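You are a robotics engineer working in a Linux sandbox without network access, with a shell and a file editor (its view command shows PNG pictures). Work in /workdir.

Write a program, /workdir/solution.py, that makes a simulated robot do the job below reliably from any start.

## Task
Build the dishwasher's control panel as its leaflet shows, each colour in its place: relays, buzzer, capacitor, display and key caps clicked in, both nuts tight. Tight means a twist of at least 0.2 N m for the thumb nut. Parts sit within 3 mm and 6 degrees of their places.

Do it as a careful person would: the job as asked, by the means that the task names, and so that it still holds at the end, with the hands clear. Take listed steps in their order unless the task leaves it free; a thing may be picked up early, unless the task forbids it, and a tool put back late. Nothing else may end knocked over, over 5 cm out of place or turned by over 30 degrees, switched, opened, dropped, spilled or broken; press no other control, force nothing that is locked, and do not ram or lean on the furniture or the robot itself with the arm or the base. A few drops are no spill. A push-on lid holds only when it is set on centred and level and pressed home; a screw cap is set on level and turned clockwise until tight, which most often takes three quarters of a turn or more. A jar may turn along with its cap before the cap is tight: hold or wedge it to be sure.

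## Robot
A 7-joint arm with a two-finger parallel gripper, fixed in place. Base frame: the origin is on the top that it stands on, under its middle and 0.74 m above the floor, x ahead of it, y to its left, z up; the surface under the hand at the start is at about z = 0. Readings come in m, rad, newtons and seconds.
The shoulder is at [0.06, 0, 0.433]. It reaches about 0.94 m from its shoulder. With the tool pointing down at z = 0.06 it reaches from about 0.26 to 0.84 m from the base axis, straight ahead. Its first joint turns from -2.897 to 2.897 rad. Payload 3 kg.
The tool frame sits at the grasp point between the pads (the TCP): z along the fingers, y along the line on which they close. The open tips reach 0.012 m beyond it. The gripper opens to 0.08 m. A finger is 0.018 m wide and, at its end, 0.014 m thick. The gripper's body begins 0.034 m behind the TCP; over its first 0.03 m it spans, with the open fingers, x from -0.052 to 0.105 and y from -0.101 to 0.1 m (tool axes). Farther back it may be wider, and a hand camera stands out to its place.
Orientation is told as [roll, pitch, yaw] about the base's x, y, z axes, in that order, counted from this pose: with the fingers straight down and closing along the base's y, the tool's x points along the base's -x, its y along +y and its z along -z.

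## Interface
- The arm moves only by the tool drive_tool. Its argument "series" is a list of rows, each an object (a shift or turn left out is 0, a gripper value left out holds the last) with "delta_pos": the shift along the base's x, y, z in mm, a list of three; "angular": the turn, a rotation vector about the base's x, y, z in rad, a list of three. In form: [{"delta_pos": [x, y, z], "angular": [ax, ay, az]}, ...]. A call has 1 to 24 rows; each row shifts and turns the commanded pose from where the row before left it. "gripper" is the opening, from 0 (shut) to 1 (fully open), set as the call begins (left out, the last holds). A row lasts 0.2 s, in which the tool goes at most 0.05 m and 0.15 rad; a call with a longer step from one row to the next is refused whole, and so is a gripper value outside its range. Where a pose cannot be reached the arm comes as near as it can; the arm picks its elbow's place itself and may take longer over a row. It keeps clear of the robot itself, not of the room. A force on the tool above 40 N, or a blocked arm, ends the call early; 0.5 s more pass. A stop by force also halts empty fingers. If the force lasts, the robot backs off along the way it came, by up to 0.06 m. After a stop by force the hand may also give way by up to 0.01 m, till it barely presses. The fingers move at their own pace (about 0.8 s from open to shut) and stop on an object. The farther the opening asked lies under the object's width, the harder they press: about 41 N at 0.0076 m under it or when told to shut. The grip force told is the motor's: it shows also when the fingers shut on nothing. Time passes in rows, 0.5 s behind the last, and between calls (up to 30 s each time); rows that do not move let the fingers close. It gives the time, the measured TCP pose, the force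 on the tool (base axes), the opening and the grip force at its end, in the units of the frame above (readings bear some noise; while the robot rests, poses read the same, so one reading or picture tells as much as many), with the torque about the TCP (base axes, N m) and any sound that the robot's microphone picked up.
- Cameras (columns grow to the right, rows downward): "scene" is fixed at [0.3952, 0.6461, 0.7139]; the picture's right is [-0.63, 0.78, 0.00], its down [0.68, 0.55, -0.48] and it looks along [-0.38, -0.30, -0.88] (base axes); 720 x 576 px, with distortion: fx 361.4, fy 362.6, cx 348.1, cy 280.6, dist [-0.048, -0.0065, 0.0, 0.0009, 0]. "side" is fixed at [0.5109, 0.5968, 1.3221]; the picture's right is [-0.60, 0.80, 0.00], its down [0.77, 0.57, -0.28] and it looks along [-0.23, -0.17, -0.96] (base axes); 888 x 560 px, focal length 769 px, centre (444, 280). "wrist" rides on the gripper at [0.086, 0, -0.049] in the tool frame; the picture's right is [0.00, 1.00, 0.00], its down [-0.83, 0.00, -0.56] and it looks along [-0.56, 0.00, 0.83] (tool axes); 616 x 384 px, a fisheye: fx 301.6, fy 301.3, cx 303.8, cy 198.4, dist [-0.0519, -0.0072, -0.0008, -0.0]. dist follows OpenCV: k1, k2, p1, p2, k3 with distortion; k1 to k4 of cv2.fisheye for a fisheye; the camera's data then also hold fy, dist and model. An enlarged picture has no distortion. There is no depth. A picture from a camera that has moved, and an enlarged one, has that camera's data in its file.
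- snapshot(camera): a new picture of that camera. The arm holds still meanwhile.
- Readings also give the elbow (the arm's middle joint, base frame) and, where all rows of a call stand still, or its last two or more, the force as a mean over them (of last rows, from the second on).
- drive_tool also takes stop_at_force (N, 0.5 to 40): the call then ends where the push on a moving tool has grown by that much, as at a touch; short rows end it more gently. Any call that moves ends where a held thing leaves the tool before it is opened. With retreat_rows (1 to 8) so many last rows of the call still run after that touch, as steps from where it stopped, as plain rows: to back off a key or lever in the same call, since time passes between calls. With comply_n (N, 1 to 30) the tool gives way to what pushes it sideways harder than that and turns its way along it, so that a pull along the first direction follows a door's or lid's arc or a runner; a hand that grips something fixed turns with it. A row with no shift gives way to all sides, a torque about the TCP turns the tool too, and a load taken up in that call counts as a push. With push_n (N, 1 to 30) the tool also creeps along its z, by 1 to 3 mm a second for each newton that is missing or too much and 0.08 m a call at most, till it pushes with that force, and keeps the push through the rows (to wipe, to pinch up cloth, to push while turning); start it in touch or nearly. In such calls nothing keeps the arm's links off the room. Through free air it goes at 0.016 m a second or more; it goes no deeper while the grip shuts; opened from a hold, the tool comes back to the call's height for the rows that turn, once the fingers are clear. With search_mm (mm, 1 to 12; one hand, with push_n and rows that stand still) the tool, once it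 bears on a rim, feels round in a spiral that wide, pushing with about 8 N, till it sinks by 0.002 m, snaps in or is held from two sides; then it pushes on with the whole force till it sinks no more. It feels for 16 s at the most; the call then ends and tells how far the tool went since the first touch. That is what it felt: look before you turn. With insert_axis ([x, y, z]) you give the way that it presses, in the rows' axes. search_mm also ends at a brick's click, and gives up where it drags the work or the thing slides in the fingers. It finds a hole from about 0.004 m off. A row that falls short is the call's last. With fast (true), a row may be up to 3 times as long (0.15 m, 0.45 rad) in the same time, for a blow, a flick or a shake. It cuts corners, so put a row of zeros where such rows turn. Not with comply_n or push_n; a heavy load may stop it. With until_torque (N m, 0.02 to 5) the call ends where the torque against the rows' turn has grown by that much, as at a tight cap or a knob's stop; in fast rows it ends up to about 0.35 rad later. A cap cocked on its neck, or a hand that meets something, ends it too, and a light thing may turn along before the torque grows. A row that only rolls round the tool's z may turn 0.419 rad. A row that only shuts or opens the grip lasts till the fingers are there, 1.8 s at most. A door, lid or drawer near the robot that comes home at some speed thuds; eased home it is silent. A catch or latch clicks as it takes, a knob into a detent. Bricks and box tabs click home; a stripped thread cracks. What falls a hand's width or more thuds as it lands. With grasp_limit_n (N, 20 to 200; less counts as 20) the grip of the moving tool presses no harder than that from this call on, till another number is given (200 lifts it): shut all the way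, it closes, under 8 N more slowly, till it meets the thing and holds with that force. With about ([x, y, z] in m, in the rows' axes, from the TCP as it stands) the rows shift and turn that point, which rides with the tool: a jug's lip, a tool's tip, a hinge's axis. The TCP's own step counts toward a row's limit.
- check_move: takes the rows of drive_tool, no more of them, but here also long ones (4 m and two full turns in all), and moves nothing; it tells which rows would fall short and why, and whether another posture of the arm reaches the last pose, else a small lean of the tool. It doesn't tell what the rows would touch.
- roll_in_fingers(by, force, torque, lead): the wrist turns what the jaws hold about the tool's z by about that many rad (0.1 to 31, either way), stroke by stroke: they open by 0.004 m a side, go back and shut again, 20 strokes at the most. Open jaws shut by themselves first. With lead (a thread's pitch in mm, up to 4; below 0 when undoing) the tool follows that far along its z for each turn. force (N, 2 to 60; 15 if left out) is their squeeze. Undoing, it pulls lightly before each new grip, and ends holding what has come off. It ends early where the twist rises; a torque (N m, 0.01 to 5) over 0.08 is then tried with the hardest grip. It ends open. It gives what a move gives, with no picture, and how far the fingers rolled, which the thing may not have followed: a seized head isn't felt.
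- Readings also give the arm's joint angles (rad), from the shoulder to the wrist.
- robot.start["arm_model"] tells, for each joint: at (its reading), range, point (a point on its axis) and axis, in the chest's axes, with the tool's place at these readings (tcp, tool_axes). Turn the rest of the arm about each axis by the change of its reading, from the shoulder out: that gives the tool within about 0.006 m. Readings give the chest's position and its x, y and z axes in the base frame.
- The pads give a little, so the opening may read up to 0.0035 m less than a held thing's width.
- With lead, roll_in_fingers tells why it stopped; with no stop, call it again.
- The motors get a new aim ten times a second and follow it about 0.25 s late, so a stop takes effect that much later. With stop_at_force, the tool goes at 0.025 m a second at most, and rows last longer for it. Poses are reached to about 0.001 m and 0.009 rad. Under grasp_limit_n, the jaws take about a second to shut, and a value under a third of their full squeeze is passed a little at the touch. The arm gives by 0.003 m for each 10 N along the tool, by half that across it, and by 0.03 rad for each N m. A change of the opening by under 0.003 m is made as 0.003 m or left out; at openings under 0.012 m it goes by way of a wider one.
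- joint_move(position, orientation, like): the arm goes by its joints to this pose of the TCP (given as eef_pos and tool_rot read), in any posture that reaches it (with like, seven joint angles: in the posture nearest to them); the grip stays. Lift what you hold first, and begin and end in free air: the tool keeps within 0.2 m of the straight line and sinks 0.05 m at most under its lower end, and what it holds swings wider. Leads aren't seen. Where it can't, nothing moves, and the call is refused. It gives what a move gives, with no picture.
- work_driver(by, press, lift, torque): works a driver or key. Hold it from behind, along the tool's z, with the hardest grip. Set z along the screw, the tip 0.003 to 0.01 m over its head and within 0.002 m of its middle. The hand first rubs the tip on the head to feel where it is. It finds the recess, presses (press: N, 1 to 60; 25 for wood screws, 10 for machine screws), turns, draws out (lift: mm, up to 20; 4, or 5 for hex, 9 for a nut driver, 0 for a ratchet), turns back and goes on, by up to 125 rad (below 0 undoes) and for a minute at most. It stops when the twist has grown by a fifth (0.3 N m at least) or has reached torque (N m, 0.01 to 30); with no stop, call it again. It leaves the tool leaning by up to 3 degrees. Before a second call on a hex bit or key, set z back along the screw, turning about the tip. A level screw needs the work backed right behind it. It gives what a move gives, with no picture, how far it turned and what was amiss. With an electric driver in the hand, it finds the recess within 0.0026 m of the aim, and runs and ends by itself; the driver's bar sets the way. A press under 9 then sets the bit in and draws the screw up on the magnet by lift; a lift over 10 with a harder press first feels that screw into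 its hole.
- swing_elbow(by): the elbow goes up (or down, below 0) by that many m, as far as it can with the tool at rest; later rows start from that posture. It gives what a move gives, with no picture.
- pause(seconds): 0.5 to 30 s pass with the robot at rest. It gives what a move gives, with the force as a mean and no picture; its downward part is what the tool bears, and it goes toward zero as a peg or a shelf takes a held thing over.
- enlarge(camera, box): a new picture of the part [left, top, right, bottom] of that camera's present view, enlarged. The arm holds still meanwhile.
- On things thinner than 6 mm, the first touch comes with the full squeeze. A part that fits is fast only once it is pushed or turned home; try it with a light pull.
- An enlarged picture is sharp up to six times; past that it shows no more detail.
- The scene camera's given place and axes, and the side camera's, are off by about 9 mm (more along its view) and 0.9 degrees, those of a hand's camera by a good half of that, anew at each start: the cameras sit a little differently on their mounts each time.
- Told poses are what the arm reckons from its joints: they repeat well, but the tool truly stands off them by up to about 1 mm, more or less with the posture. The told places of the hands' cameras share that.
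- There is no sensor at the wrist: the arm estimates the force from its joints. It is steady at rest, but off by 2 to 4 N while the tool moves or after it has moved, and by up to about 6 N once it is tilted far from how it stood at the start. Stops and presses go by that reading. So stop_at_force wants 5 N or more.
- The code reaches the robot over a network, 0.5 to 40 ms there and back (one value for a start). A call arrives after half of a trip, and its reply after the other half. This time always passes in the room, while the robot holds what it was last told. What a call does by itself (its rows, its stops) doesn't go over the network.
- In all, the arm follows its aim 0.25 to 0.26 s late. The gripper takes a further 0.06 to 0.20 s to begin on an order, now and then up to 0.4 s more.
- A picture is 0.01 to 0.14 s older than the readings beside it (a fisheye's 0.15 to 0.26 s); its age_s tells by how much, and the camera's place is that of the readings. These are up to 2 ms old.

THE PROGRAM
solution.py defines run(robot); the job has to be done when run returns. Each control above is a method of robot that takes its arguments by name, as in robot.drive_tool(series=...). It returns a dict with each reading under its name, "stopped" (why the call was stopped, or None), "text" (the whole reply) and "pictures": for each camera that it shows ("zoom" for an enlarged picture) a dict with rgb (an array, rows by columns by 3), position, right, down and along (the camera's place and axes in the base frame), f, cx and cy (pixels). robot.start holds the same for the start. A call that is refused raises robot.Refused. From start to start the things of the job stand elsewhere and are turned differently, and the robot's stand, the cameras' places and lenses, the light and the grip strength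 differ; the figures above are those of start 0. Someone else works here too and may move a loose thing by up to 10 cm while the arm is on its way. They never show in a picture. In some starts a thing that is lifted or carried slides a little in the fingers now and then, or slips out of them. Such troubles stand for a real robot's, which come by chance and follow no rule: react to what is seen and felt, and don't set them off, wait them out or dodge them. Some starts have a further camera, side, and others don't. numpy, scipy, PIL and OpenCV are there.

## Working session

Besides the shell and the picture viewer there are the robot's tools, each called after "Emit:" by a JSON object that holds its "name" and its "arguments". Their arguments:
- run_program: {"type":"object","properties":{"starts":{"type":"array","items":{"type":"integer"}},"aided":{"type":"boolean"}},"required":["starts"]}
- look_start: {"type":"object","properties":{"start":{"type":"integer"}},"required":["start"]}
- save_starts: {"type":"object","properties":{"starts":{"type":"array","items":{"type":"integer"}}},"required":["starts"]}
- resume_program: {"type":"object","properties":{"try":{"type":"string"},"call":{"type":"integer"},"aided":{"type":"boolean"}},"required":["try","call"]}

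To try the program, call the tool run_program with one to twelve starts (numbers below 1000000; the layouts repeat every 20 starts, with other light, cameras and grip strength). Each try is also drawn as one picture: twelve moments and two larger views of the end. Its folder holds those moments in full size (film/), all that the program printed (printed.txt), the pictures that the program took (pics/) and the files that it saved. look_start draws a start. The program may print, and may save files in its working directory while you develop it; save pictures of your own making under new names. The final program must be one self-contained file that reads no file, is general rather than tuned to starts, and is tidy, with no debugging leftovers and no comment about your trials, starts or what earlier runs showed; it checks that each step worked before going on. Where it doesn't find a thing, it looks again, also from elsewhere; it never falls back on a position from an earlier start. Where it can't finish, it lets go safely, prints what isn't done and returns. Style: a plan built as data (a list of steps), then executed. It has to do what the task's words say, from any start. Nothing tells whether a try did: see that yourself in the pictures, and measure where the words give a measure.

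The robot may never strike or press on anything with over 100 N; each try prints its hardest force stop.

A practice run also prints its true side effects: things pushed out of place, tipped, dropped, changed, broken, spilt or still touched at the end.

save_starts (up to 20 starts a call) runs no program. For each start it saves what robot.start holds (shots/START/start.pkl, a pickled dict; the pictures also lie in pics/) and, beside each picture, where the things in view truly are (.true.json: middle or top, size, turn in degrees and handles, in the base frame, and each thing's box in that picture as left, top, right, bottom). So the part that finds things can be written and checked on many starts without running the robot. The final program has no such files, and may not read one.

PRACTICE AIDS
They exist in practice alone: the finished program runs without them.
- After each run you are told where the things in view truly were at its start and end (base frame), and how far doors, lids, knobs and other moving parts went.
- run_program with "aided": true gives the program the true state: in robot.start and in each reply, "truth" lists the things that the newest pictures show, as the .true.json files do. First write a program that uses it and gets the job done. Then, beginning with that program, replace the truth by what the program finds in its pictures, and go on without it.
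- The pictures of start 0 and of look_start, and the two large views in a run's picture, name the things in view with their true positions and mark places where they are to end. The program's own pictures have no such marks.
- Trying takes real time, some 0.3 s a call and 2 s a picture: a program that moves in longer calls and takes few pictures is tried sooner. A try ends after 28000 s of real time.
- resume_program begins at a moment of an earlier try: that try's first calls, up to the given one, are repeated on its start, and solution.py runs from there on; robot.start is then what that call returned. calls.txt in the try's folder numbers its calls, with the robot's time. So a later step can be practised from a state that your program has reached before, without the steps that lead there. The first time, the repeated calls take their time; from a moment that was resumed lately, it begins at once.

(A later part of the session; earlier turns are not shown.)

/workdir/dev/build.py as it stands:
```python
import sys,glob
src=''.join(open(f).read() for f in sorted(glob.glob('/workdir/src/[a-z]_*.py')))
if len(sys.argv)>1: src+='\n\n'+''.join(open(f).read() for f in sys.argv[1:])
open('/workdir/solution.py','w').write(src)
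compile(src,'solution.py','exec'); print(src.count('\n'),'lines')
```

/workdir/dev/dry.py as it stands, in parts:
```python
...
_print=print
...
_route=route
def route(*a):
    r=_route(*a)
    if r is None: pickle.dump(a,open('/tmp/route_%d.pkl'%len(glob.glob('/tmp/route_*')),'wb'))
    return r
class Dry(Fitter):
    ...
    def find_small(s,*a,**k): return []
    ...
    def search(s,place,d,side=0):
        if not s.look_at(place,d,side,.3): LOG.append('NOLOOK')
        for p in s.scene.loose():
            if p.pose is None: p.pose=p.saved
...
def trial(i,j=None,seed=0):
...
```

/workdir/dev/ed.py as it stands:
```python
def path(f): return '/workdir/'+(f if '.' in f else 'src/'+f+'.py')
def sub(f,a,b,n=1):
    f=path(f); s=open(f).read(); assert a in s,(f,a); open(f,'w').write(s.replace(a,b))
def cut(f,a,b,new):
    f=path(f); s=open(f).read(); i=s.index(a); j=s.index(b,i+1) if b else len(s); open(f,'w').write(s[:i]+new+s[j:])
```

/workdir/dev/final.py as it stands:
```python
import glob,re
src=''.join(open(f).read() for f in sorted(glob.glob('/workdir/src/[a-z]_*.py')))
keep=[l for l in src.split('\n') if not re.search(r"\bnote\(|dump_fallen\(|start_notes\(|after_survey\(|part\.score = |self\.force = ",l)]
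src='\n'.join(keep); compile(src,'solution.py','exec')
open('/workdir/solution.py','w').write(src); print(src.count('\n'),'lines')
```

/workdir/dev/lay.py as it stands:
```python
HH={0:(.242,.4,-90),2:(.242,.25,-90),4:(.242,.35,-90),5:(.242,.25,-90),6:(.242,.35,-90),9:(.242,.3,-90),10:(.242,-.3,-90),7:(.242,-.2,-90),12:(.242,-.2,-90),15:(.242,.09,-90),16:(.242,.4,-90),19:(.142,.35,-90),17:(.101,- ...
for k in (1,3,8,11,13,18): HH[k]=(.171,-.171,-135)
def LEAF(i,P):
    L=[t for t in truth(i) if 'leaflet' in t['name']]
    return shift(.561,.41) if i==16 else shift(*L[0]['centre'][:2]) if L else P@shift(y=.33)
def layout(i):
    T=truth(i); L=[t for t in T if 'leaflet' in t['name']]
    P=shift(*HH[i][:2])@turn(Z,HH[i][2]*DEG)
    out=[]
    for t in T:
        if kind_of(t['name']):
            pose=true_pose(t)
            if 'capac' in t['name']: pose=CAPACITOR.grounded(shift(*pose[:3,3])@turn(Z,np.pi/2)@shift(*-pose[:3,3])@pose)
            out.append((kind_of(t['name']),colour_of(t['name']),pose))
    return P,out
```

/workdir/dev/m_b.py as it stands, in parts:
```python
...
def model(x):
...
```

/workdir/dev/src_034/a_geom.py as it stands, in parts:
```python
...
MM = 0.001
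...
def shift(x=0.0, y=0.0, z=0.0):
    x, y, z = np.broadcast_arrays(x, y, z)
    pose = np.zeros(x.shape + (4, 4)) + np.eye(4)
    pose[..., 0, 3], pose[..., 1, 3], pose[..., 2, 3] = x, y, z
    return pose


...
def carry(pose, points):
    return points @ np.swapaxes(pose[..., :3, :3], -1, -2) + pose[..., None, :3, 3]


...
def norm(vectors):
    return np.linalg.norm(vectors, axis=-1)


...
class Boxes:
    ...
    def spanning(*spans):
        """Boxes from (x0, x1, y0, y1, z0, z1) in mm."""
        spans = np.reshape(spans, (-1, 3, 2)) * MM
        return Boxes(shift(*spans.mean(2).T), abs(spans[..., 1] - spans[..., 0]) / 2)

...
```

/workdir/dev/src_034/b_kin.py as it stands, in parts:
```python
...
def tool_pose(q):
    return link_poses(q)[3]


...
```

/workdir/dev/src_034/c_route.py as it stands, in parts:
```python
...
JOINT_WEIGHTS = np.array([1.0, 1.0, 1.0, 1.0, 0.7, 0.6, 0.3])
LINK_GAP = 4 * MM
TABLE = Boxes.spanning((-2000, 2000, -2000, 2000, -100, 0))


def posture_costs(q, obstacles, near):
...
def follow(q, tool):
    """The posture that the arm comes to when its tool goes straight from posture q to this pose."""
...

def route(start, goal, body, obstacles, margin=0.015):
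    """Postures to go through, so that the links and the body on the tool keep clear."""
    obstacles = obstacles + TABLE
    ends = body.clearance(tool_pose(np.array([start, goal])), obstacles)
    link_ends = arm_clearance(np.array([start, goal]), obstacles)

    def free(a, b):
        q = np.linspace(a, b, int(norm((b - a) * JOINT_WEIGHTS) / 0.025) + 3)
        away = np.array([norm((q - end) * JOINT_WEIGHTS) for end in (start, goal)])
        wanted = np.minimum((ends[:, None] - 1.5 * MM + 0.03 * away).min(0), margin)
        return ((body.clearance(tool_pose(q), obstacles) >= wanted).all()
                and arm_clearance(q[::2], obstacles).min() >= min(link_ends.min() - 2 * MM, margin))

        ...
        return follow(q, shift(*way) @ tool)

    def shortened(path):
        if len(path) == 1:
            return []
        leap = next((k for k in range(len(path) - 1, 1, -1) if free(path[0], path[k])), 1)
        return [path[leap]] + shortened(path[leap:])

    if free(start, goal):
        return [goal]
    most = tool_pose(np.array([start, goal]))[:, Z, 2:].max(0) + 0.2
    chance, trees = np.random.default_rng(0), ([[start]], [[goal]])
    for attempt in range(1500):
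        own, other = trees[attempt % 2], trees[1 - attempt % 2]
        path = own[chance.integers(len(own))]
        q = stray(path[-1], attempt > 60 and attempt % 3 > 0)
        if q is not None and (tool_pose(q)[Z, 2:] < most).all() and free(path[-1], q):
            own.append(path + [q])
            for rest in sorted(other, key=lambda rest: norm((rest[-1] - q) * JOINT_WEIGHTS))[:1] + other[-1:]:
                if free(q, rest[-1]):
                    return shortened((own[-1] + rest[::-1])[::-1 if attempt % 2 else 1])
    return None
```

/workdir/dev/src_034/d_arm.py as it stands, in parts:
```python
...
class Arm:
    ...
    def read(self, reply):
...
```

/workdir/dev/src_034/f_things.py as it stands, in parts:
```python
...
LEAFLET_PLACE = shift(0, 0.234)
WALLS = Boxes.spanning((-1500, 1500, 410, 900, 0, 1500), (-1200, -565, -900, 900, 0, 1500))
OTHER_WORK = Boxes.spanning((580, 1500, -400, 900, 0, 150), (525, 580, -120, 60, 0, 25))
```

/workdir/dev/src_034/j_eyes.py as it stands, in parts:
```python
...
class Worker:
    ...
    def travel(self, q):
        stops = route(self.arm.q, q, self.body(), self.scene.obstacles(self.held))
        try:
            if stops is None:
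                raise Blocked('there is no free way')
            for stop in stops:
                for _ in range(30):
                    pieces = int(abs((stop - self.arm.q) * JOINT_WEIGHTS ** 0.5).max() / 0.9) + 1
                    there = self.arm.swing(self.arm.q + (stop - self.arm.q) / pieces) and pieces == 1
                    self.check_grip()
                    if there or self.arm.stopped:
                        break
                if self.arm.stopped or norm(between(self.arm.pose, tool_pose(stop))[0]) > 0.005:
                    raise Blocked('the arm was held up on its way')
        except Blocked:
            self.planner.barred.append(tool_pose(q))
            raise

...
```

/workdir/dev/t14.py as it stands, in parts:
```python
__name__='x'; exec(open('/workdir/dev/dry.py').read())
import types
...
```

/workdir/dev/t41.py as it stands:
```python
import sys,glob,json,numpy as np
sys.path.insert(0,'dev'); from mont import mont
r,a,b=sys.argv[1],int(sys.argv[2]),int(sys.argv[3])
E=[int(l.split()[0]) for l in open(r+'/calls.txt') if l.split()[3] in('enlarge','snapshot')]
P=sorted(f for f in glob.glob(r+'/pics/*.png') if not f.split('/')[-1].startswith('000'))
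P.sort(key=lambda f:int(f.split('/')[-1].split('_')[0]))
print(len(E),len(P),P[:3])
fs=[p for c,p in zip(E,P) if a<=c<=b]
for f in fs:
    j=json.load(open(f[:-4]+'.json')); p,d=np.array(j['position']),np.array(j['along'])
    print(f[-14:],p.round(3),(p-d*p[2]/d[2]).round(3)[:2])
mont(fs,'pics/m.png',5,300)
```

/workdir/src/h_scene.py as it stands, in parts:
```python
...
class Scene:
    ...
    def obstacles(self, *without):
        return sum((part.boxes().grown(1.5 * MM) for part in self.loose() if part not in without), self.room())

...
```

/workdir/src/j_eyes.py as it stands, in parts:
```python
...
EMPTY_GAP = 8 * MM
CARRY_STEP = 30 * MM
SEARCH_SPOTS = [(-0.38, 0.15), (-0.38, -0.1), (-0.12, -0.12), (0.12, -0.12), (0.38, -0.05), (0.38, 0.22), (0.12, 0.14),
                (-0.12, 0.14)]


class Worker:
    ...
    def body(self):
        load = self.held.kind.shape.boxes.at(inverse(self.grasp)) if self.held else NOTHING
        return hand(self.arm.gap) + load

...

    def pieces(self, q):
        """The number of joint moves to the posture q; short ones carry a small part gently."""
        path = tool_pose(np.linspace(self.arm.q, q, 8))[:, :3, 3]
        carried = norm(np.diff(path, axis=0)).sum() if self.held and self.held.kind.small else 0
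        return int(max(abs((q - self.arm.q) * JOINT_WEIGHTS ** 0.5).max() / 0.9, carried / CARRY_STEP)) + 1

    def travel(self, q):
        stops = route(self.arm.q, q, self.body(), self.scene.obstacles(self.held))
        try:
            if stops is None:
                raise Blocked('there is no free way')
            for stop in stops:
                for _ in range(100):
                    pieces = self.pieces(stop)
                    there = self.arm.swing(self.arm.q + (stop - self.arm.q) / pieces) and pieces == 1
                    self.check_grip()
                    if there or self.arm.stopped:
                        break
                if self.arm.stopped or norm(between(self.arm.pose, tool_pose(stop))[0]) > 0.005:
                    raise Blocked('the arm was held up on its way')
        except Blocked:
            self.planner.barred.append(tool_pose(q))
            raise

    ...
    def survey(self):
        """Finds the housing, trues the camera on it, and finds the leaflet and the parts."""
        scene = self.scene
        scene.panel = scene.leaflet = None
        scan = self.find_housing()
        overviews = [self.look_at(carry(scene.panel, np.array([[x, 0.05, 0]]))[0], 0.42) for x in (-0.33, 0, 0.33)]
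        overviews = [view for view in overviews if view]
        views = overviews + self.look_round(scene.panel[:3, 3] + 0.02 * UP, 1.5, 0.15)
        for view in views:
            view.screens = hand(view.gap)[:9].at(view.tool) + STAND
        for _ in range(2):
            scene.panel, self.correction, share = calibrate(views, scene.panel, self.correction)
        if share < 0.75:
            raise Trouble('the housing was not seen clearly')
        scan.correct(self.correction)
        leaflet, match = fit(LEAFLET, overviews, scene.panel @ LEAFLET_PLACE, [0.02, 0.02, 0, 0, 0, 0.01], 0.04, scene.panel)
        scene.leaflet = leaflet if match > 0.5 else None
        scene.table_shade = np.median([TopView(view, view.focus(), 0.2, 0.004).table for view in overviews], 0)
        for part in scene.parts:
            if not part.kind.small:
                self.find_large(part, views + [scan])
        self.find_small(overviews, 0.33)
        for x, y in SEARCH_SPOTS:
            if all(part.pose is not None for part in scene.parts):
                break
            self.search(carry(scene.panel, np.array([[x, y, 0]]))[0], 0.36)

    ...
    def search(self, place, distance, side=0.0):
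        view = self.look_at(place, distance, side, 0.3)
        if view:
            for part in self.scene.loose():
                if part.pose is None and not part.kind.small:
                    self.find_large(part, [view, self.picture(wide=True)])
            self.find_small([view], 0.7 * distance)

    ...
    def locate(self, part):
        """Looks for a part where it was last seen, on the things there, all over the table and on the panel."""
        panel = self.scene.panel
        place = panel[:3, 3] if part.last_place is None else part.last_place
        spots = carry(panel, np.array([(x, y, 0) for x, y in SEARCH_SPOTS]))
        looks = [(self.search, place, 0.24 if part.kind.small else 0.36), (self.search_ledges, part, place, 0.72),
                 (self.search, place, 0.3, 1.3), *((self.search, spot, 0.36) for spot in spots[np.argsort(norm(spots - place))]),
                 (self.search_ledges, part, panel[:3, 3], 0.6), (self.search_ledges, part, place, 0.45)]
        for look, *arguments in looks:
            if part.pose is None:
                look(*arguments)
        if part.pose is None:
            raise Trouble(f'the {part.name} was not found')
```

View /workdir/pics/m.png

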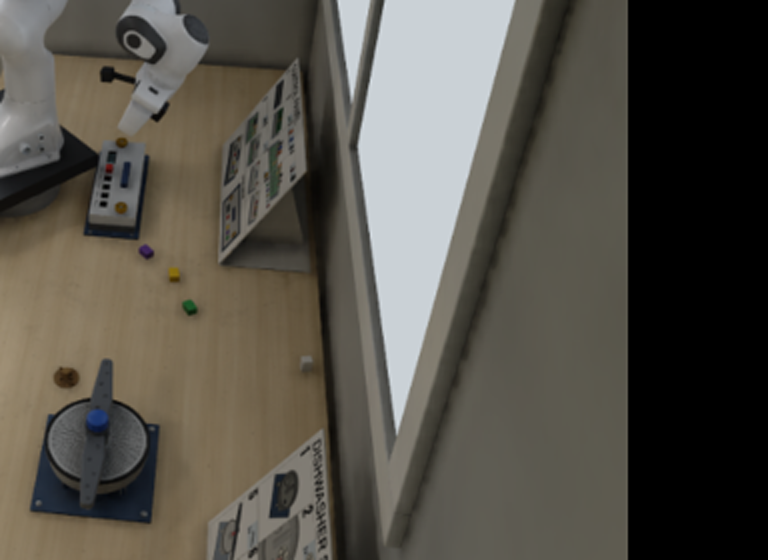

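```bash
cd /workdir; PYTHONPATH=dev python3 - <<'E'
from ed import *
sub('j_eyes','''    def pieces(self, q):
        """The number of joint moves to the posture q; short ones carry a small part gently."""
        path = tool_pose(np.linspace(self.arm.q, q, 8))[:, :3, 3]
        carried = norm(np.diff(path, axis=0)).sum() if self.held and self.held.kind.small else 0
        return int(max(abs((q - self.arm.q) * JOINT_WEIGHTS ** 0.5).max() / 0.9, carried / CARRY_STEP)) + 1

''','')
sub('j_eyes',"CARRY_STEP = 30 * MM\n","")
sub('j_eyes',"""                for _ in range(100):
                    pieces = self.pieces(stop)
""","""                for _ in range(30):
                    pieces = int(abs((stop - self.arm.q) * JOINT_WEIGHTS ** 0.5).max() / 0.9) + 1
""")
sub('j_eyes',"stops = route(self.arm.q, q, self.body(), self.scene.obstacles(self.held))","stops = route(self.arm.q, q, self.body(), self.scene.obstacles(self.held), self.held and self.held.kind.small)")
sub('c_route',"LINK_GAP = 4 * MM\n","LINK_GAP = 4 * MM\nCARRY_STEP = 30 * MM\nCARRY_HEIGHT = 60 * MM\n")
sub('c_route','''def route(start, goal, body, obstacles, margin=0.015):
    """Postures to go through, so that the links and the body on the tool keep clear."""
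''','''def route(start, goal, body, obstacles, gently):
    """Postures to go through, so that the links and the body on the tool keep clear; a gentle route is slow and low."""
''')
sub('c_route',"    def free(a, b):","    def free(a, b, margin=0.015):")
sub('c_route','''    if free(start, goal):
        return [goal]
''','''    def lowered(stops):
        """The stops in short steps, each as near to the table as there is room for."""
        path = [start]
        for stop in stops:
            length = norm(np.diff(tool_pose(np.linspace(path[-1], stop, 8))[:, :3, 3], axis=0)).sum()
            path += list(np.linspace(path[-1], stop, int(length / CARRY_STEP) + 2)[1:])
        untried = set(range(1, len(path) - 1))
        while untried:
            k = max(untried, key=lambda k: tool_pose(path[k])[Z, 3])
            untried.remove(k)
            tool = shift(z=-0.015) @ tool_pose(path[k])
            q = follow(path[k], tool) if tool[Z, 3] > CARRY_HEIGHT else None
            if q is not None and free(path[k - 1], q, 0.022) and free(q, path[k + 1], 0.022):
                path[k] = q
                untried |= {k - 1, k, k + 1} - {0, len(path) - 1}
        return path[1:]

    finished = lowered if gently else list
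    if free(start, goal):
        return finished([goal])
''')
sub('c_route',"return shortened((own[-1] + rest[::-1])[::-1 if attempt % 2 else 1])","return finished(shortened((own[-1] + rest[::-1])[::-1 if attempt % 2 else 1]))")
sub('f_things',"WALLS = Boxes.spanning((-1500, 1500, 410, 900, 0, 1500), (-1200, -565, -900, 900, 0, 1500))",
"WALLS = Boxes.spanning((-1500, 1500, 436, 900, 0, 120), (-1500, 1500, 410, 900, 120, 1500),\n                       (-1200, -592, -900, 900, 0, 120), (-1200, -565, -900, 900, 120, 1500))")
sub('j_eyes',"self.find_small([view], 0.7 * distance)","self.find_small([view], 0.9 * distance)")
sub('j_eyes','''        spots = carry(panel, np.array([(x, y, 0) for x, y in SEARCH_SPOTS]))
        looks = [(self.search, place, 0.24 if part.kind.small else 0.36), (self.search_ledges, part, place, 0.72),
                 (self.search, place, 0.3, 1.3), *((self.search, spot, 0.36) for spot in spots[np.argsort(norm(spots - place))]),
''','''        chance = self.planner.chance
        spots = carry(panel, np.c_[SEARCH_SPOTS * chance.uniform(0.8, 1.45, np.shape(SEARCH_SPOTS)), np.zeros(len(SEARCH_SPOTS))])
        looks = [(self.search, place, 0.24 if part.kind.small else 0.36), (self.search_ledges, part, place, 0.72),
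                 (self.search, place, 0.3, chance.choice((-1.3, 1.3))),
                 *((self.search, spot, 0.36, chance.uniform(-1, 1)) for spot in spots[np.argsort(norm(spots - place))]),
''')
sub('j_eyes','''SEARCH_SPOTS = [(-0.38, 0.15), (-0.38, -0.1), (-0.12, -0.12), (0.12, -0.12), (0.38, -0.05), (0.38, 0.22), (0.12, 0.14),
                (-0.12, 0.14)]
''','''SEARCH_SPOTS = np.array([(-380, 150, 0), (-380, -100, 0), (-120, -120, 0), (120, -120, 0), (380, -50, 0), (380, 220, 0),
                         (120, 140, 0), (-120, 140, 0), (420, 300, 0), (-380, 290, 0)]) * MM
''')
sub('j_eyes',"np.c_[SEARCH_SPOTS * chance.uniform(0.8, 1.45, np.shape(SEARCH_SPOTS)), np.zeros(len(SEARCH_SPOTS))]","SEARCH_SPOTS * chance.uniform(0.8, 1.35, SEARCH_SPOTS.shape)")
sub('j_eyes',"        for x, y in SEARCH_SPOTS:\n","        for spot in carry(scene.panel, SEARCH_SPOTS):\n")
sub('j_eyes',"self.search(carry(scene.panel, np.array([[x, y, 0]]))[0], 0.36)","self.search(spot, 0.36)")
E
python3 dev/final.py; python3 dev/lint.py; cat dev/dry.py
```

```text
2082 lines
unused []
undefined set()
long []
exec(open('/workdir/solution.py').read()+open('/workdir/dev/data.py').read()+open('/workdir/dev/lay.py').read())
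import time,os,traceback
NOTE={'t0':0}; LOG=[]; SLIP=float(os.environ.get('SLIP',0))
def note(*a,**k):
    if a[0]=='TROUBLE':
        LOG.append('!'+a[1])
        if 'could not be brought' in a[1] and sum('could not be brought' in x for x in LOG)>=int(os.environ.get('GIVEUP',1)): raise GiveUp
_print=print
def print(*a,**k):
    if str(a[0]).startswith('Setback'): note('TROUBLE',a[0][9:])
    else: _print(*a,**k)
class GiveUp(Exception): pass
def attempt_(*a):
    try: return attempt(*a)
    except GiveUp: return False
def truth_of(*a): return ''
def dump_fallen(*a): pass
_lose=Part.lose
def lose(s): s.saved=s.pose; _lose(s)
Part.lose=lose
class DryArm:
    def __init__(s,q): s.q=q; s.pose=s.aim=tool_pose(q); s.gap=.08; s.stopped=''; s.snapped=False; s.force=0; s.want=0; s.n=0
    def swing(s,q): s.q=q; s.pose=s.aim=tool_pose(q); s.n+=1; return True
    def slide(s,goal,*a,**k):
        q=follow(s.q,goal); s.n+=1
        if q is None:
            LOG.append('UN:%s %s'%(sys._getframe(2).f_code.co_name,np.argmin(joint_room(s.q))+1)); Q=postures_for(goal); q=Q[np.argmin(norm(Q-s.q))] if len(Q) else s.q
        s.q=q; s.pose=s.aim=goal; return True
    def can_slide(s,*g): return follow(s.q,g[-1]) is not None
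    def jaws(s,o): s.gap=o or s.want; s.n+=1
    def call(s,*a,**k): s.n+=1
def scatter(f,part,pose,rng,reach=.1,tumble=True):
    for _ in range(200):
        a=rng.uniform(0,7); r=rng.uniform(0,reach)
        rest=part.kind.rests[rng.integers(len(part.kind.rests)) if tumble and rng.random()<.5 else 0]
        p=shift(pose[0,3]+r*np.cos(a),pose[1,3]+r*np.sin(a))@turn(Z,rng.uniform(0,7) if part.kind.small else heading(pose)+rng.normal()*.2)@rest
        if part.kind.shape.boxes.clearance(p[None],f.scene.obstacles(part)+HOUSING_BULK.at(f.scene.panel)+(Boxes.spanning((-200,156,-139,223,0,100)) if part.kind.small else NOTHING))[0]>.002: return p
    return pose
_route=route
def route(*a):
    r=_route(*a)
    if r is None: pickle.dump(a,open('/tmp/route_%d.pkl'%len(glob.glob('/tmp/route_*')),'wb'))
    return r
class Dry(Fitter):
    def __init__(s,parts,P,rng):
        s.arm=DryArm(np.array([np.arctan2(P[1,3],P[0,3]-.06),0,0,2.1,0,.8,.0])); s.scene=Scene(parts); s.planner=Planner(s.scene,s.arm); s.rng=rng
        s.held=s.grasp=s.width=s.lie=s.way_out=None; s.scene.panel=P; s.scene.leaflet=P@LEAFLET_PLACE
        s.lens=shift(.086,0,-.049); s.lens[:3,:3]=np.array([[0,1,0],[-.83,0,-.56],[-.56,0,.83]]).T; u,_,v=np.linalg.svd(s.lens[:3,:3]); s.lens[:3,:3]=u@v
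    def picture(s,wide=False): s.arm.n+=2; return 1
    def refit(s,p): return True
    def search_ledges(s,*a): pass
    def see_grasp(s,v): pass
    def find_small(s,*a,**k): return []
    def inspect(s,p,play): return p.pose
    def search(s,place,d,side=0):
        if not s.look_at(place,d,side,.3): LOG.append('NOLOOK')
        for p in s.scene.loose():
            if p.pose is None: p.pose=p.saved
    def twist(s,part,start,angle,*a):
        s.arm.slide(start@turn(Z,angle/2)); s.arm.slide(start@turn(Z,angle)); s.arm.slide(start@turn(Z,angle/2)); s.arm.slide(start); return True
    def take(s,p,m):
        s.arm.want=m.width-.001; old=p.pose; r=super().take(p,m)
        if r and s.rng.random()<SLIP:
            s.held=None; p.lose(); p.saved=scatter(s,p,old,s.rng); LOG.append('slip'); raise Trouble('')
        return r
    def feel_in(s,*a): s.arm.snapped=True; return True
    def press(s,p):
        s.arm.want=0; super().press(p); s.arm.snapped=p.top_known or s.rng.random()<float(os.environ.get("RIGHT",.5))
    def rake(s,p,*a): LOG.append('RD'[int(a[0].on_top)]+'%d,%d'%tuple(a[0].stroke[:2]*1000)); s.arm.want=0; super().rake(p,*a)
    def shift_part(s,p,m): LOG.append(('D' if p.aloft() and abs(m.grasp[:3,1]).max()<.97 else 's') if p is s.now else 'o'); super().shift_part(p,m)
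def trial(i,j=None,seed=0):
    rng=np.random.default_rng(seed+100*i); P,L=layout(i); LOG.clear(); t0=time.time()
    if j is not None:
        P2,L2=layout(j); L=[l for l in L if not l[0].small]+[(k,c,P@inverse(P2)@p) for k,c,p in L2 if k.small]
    parts=[Part(*s[1:]) for s in PLAN]; f=Dry(parts,P,rng); f.scene.leaflet=shift(*(LEAF(i,P)-P@shift(y=.33))[:2,3])@f.scene.leaflet
    for p in sorted(parts,key=lambda p:p.kind.small):
        m=[l for l in L if l[0] is p.kind and l[1]==p.colour]
        if m: L=[l for l in L if l is not m[0]]
        pose=m[0][2] if m else P@shift(.3,.1)@p.kind.rests[0]
        for r in (.1,.2,.3,.4):
            if j is not None and p.kind.small and p.kind.shape.boxes.clearance(pose[None],f.scene.obstacles(p)+Boxes.spanning((-200,150,-133,217,0,100)))[0]<.001 or not m and r==.1: pose=scatter(f,p,pose,rng,r,False)
        p.pose=pose
        if os.environ.get('FLIP') and p.kind.small: p.pose=pose@turn(X,np.pi); p.tumbled=True
    out=[]
    for (action,*_),p in zip(PLAN,parts):
        f.now=p; LOG.clear(); t1=time.time(); p.mounted=attempt_(f,action,p)
        l=''.join(x if len(x)==1 else '['+x.replace('the '+p.name,'').strip()[:40]+']' for x in LOG if x not in('!',) and 'this way round' not in x)
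        if l.strip('s') or len(l)>3 or time.time()-t1>20: out.append(p.name.replace(' key cap','C')+':'+l[:150]+('(%.0fs)'%(time.time()-t1) if time.time()-t1>20 else ''))
        if not p.mounted:
            out.append('FAIL %s'%(p.pose[:3,3]*1000).round() if p.pose is not None else 'FAIL'); pickle.dump((f.scene,f.arm.q,parts.index(p)),open(f'/tmp/fail_{i}_{j}.pkl','wb')); break
    print(i,j,' '.join(out),f.arm.n,'%.0fs'%(time.time()-t0),flush=True)
if __name__=='__main__':
    for a in sys.argv[1:]:
        try: trial(*map(int,a.split(',')))
        except Exception: print(a,traceback.format_exc()[-700:])
```

```bash
cd /workdir; export OMP_NUM_THREADS=1 OPENBLAS_NUM_THREADS=1; nproc; cat > dev/t42.py <<'E'
import sys
args=sys.argv[1:]; sys.argv=sys.argv[:1]
src=open('/workdir/dev/dry.py').read().replace("if __name__=='__main__'","if 0")
exec(src)
H={0:[],1:[]}; T=[]
def route(a,b,body,ob,g):
    t=time.time(); r=_route(a,b,body,ob,g); t1=time.time()-t
    if g and r:
        t=time.time(); r0=_route(a,b,body,ob,False); T.append(t1-(time.time()-t))
        for k,rr in ((0,r0),(1,r)):
            P=tool_pose(np.vstack([np.linspace(x,y,10) for x,y in zip([a]+rr,rr)]))[:,:3,3]
            H[k]+=list(zip(P[1:,2],norm(np.diff(P,axis=0))))
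    return r
for a in args:
    trial(int(a))
for k in (0,1):
    h=np.array(H[k]); h=h[np.argsort(h[:,0])]; c=np.cumsum(h[:,1])/h[:,1].sum()
    _print(k,'len %.1f'%h[:,1].sum(),(np.interp([.25,.5,.75,.9,.97],c,h[:,0])*1000).round())
_print('time',np.percentile(T,[50,90,100]).round(1))
E
for a in "1" "3" "2" "7"; do timeout 560 python3 dev/t42.py $a > /tmp/t42_$a.txt 2>&1 & done; wait; tail -n 5 /tmp/t42_*.txt | cut -c1-250
```

```text
1
==> /tmp/t42_1.txt <==
1 None buzzer:D capacitor:sD whiteC:sDss yellowC:sDss 1499 71s
0 len 18.7 [ 75. 101. 130. 152. 173.]
1 len 18.3 [ 65.  70.  84. 116. 132.]
time [0.2 0.6 0.8]

==> /tmp/t42_2.txt <==
2 None redC:s[UN:back_off 4]ss[UN:back_off 4] 1189 60s
0 len 15.3 [ 87. 119. 146. 176. 229.]
1 len 14.7 [ 65.  72. 105. 125. 157.]
time [0.3 0.8 2.3]

==> /tmp/t42_3.txt <==
3 None capacitor:sD 1068 63s
0 len 12.3 [ 78. 105. 133. 152. 181.]
1 len 11.7 [ 66.  71.  85. 111. 123.]
time [0.2 0.5 1.5]

==> /tmp/t42_7.txt <==
7 None capacitor:os purpleC:s[UN:back_off 4] 936 56s
0 len 10.4 [ 88. 116. 139. 171. 212.]
1 len 9.4 [ 66.  74. 105. 122. 145.]
time [0.2 0.5 1.3]
```

```bash
cd /workdir; python3 dev/build.py dev/notes.py
```

```text
2157 lines
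```

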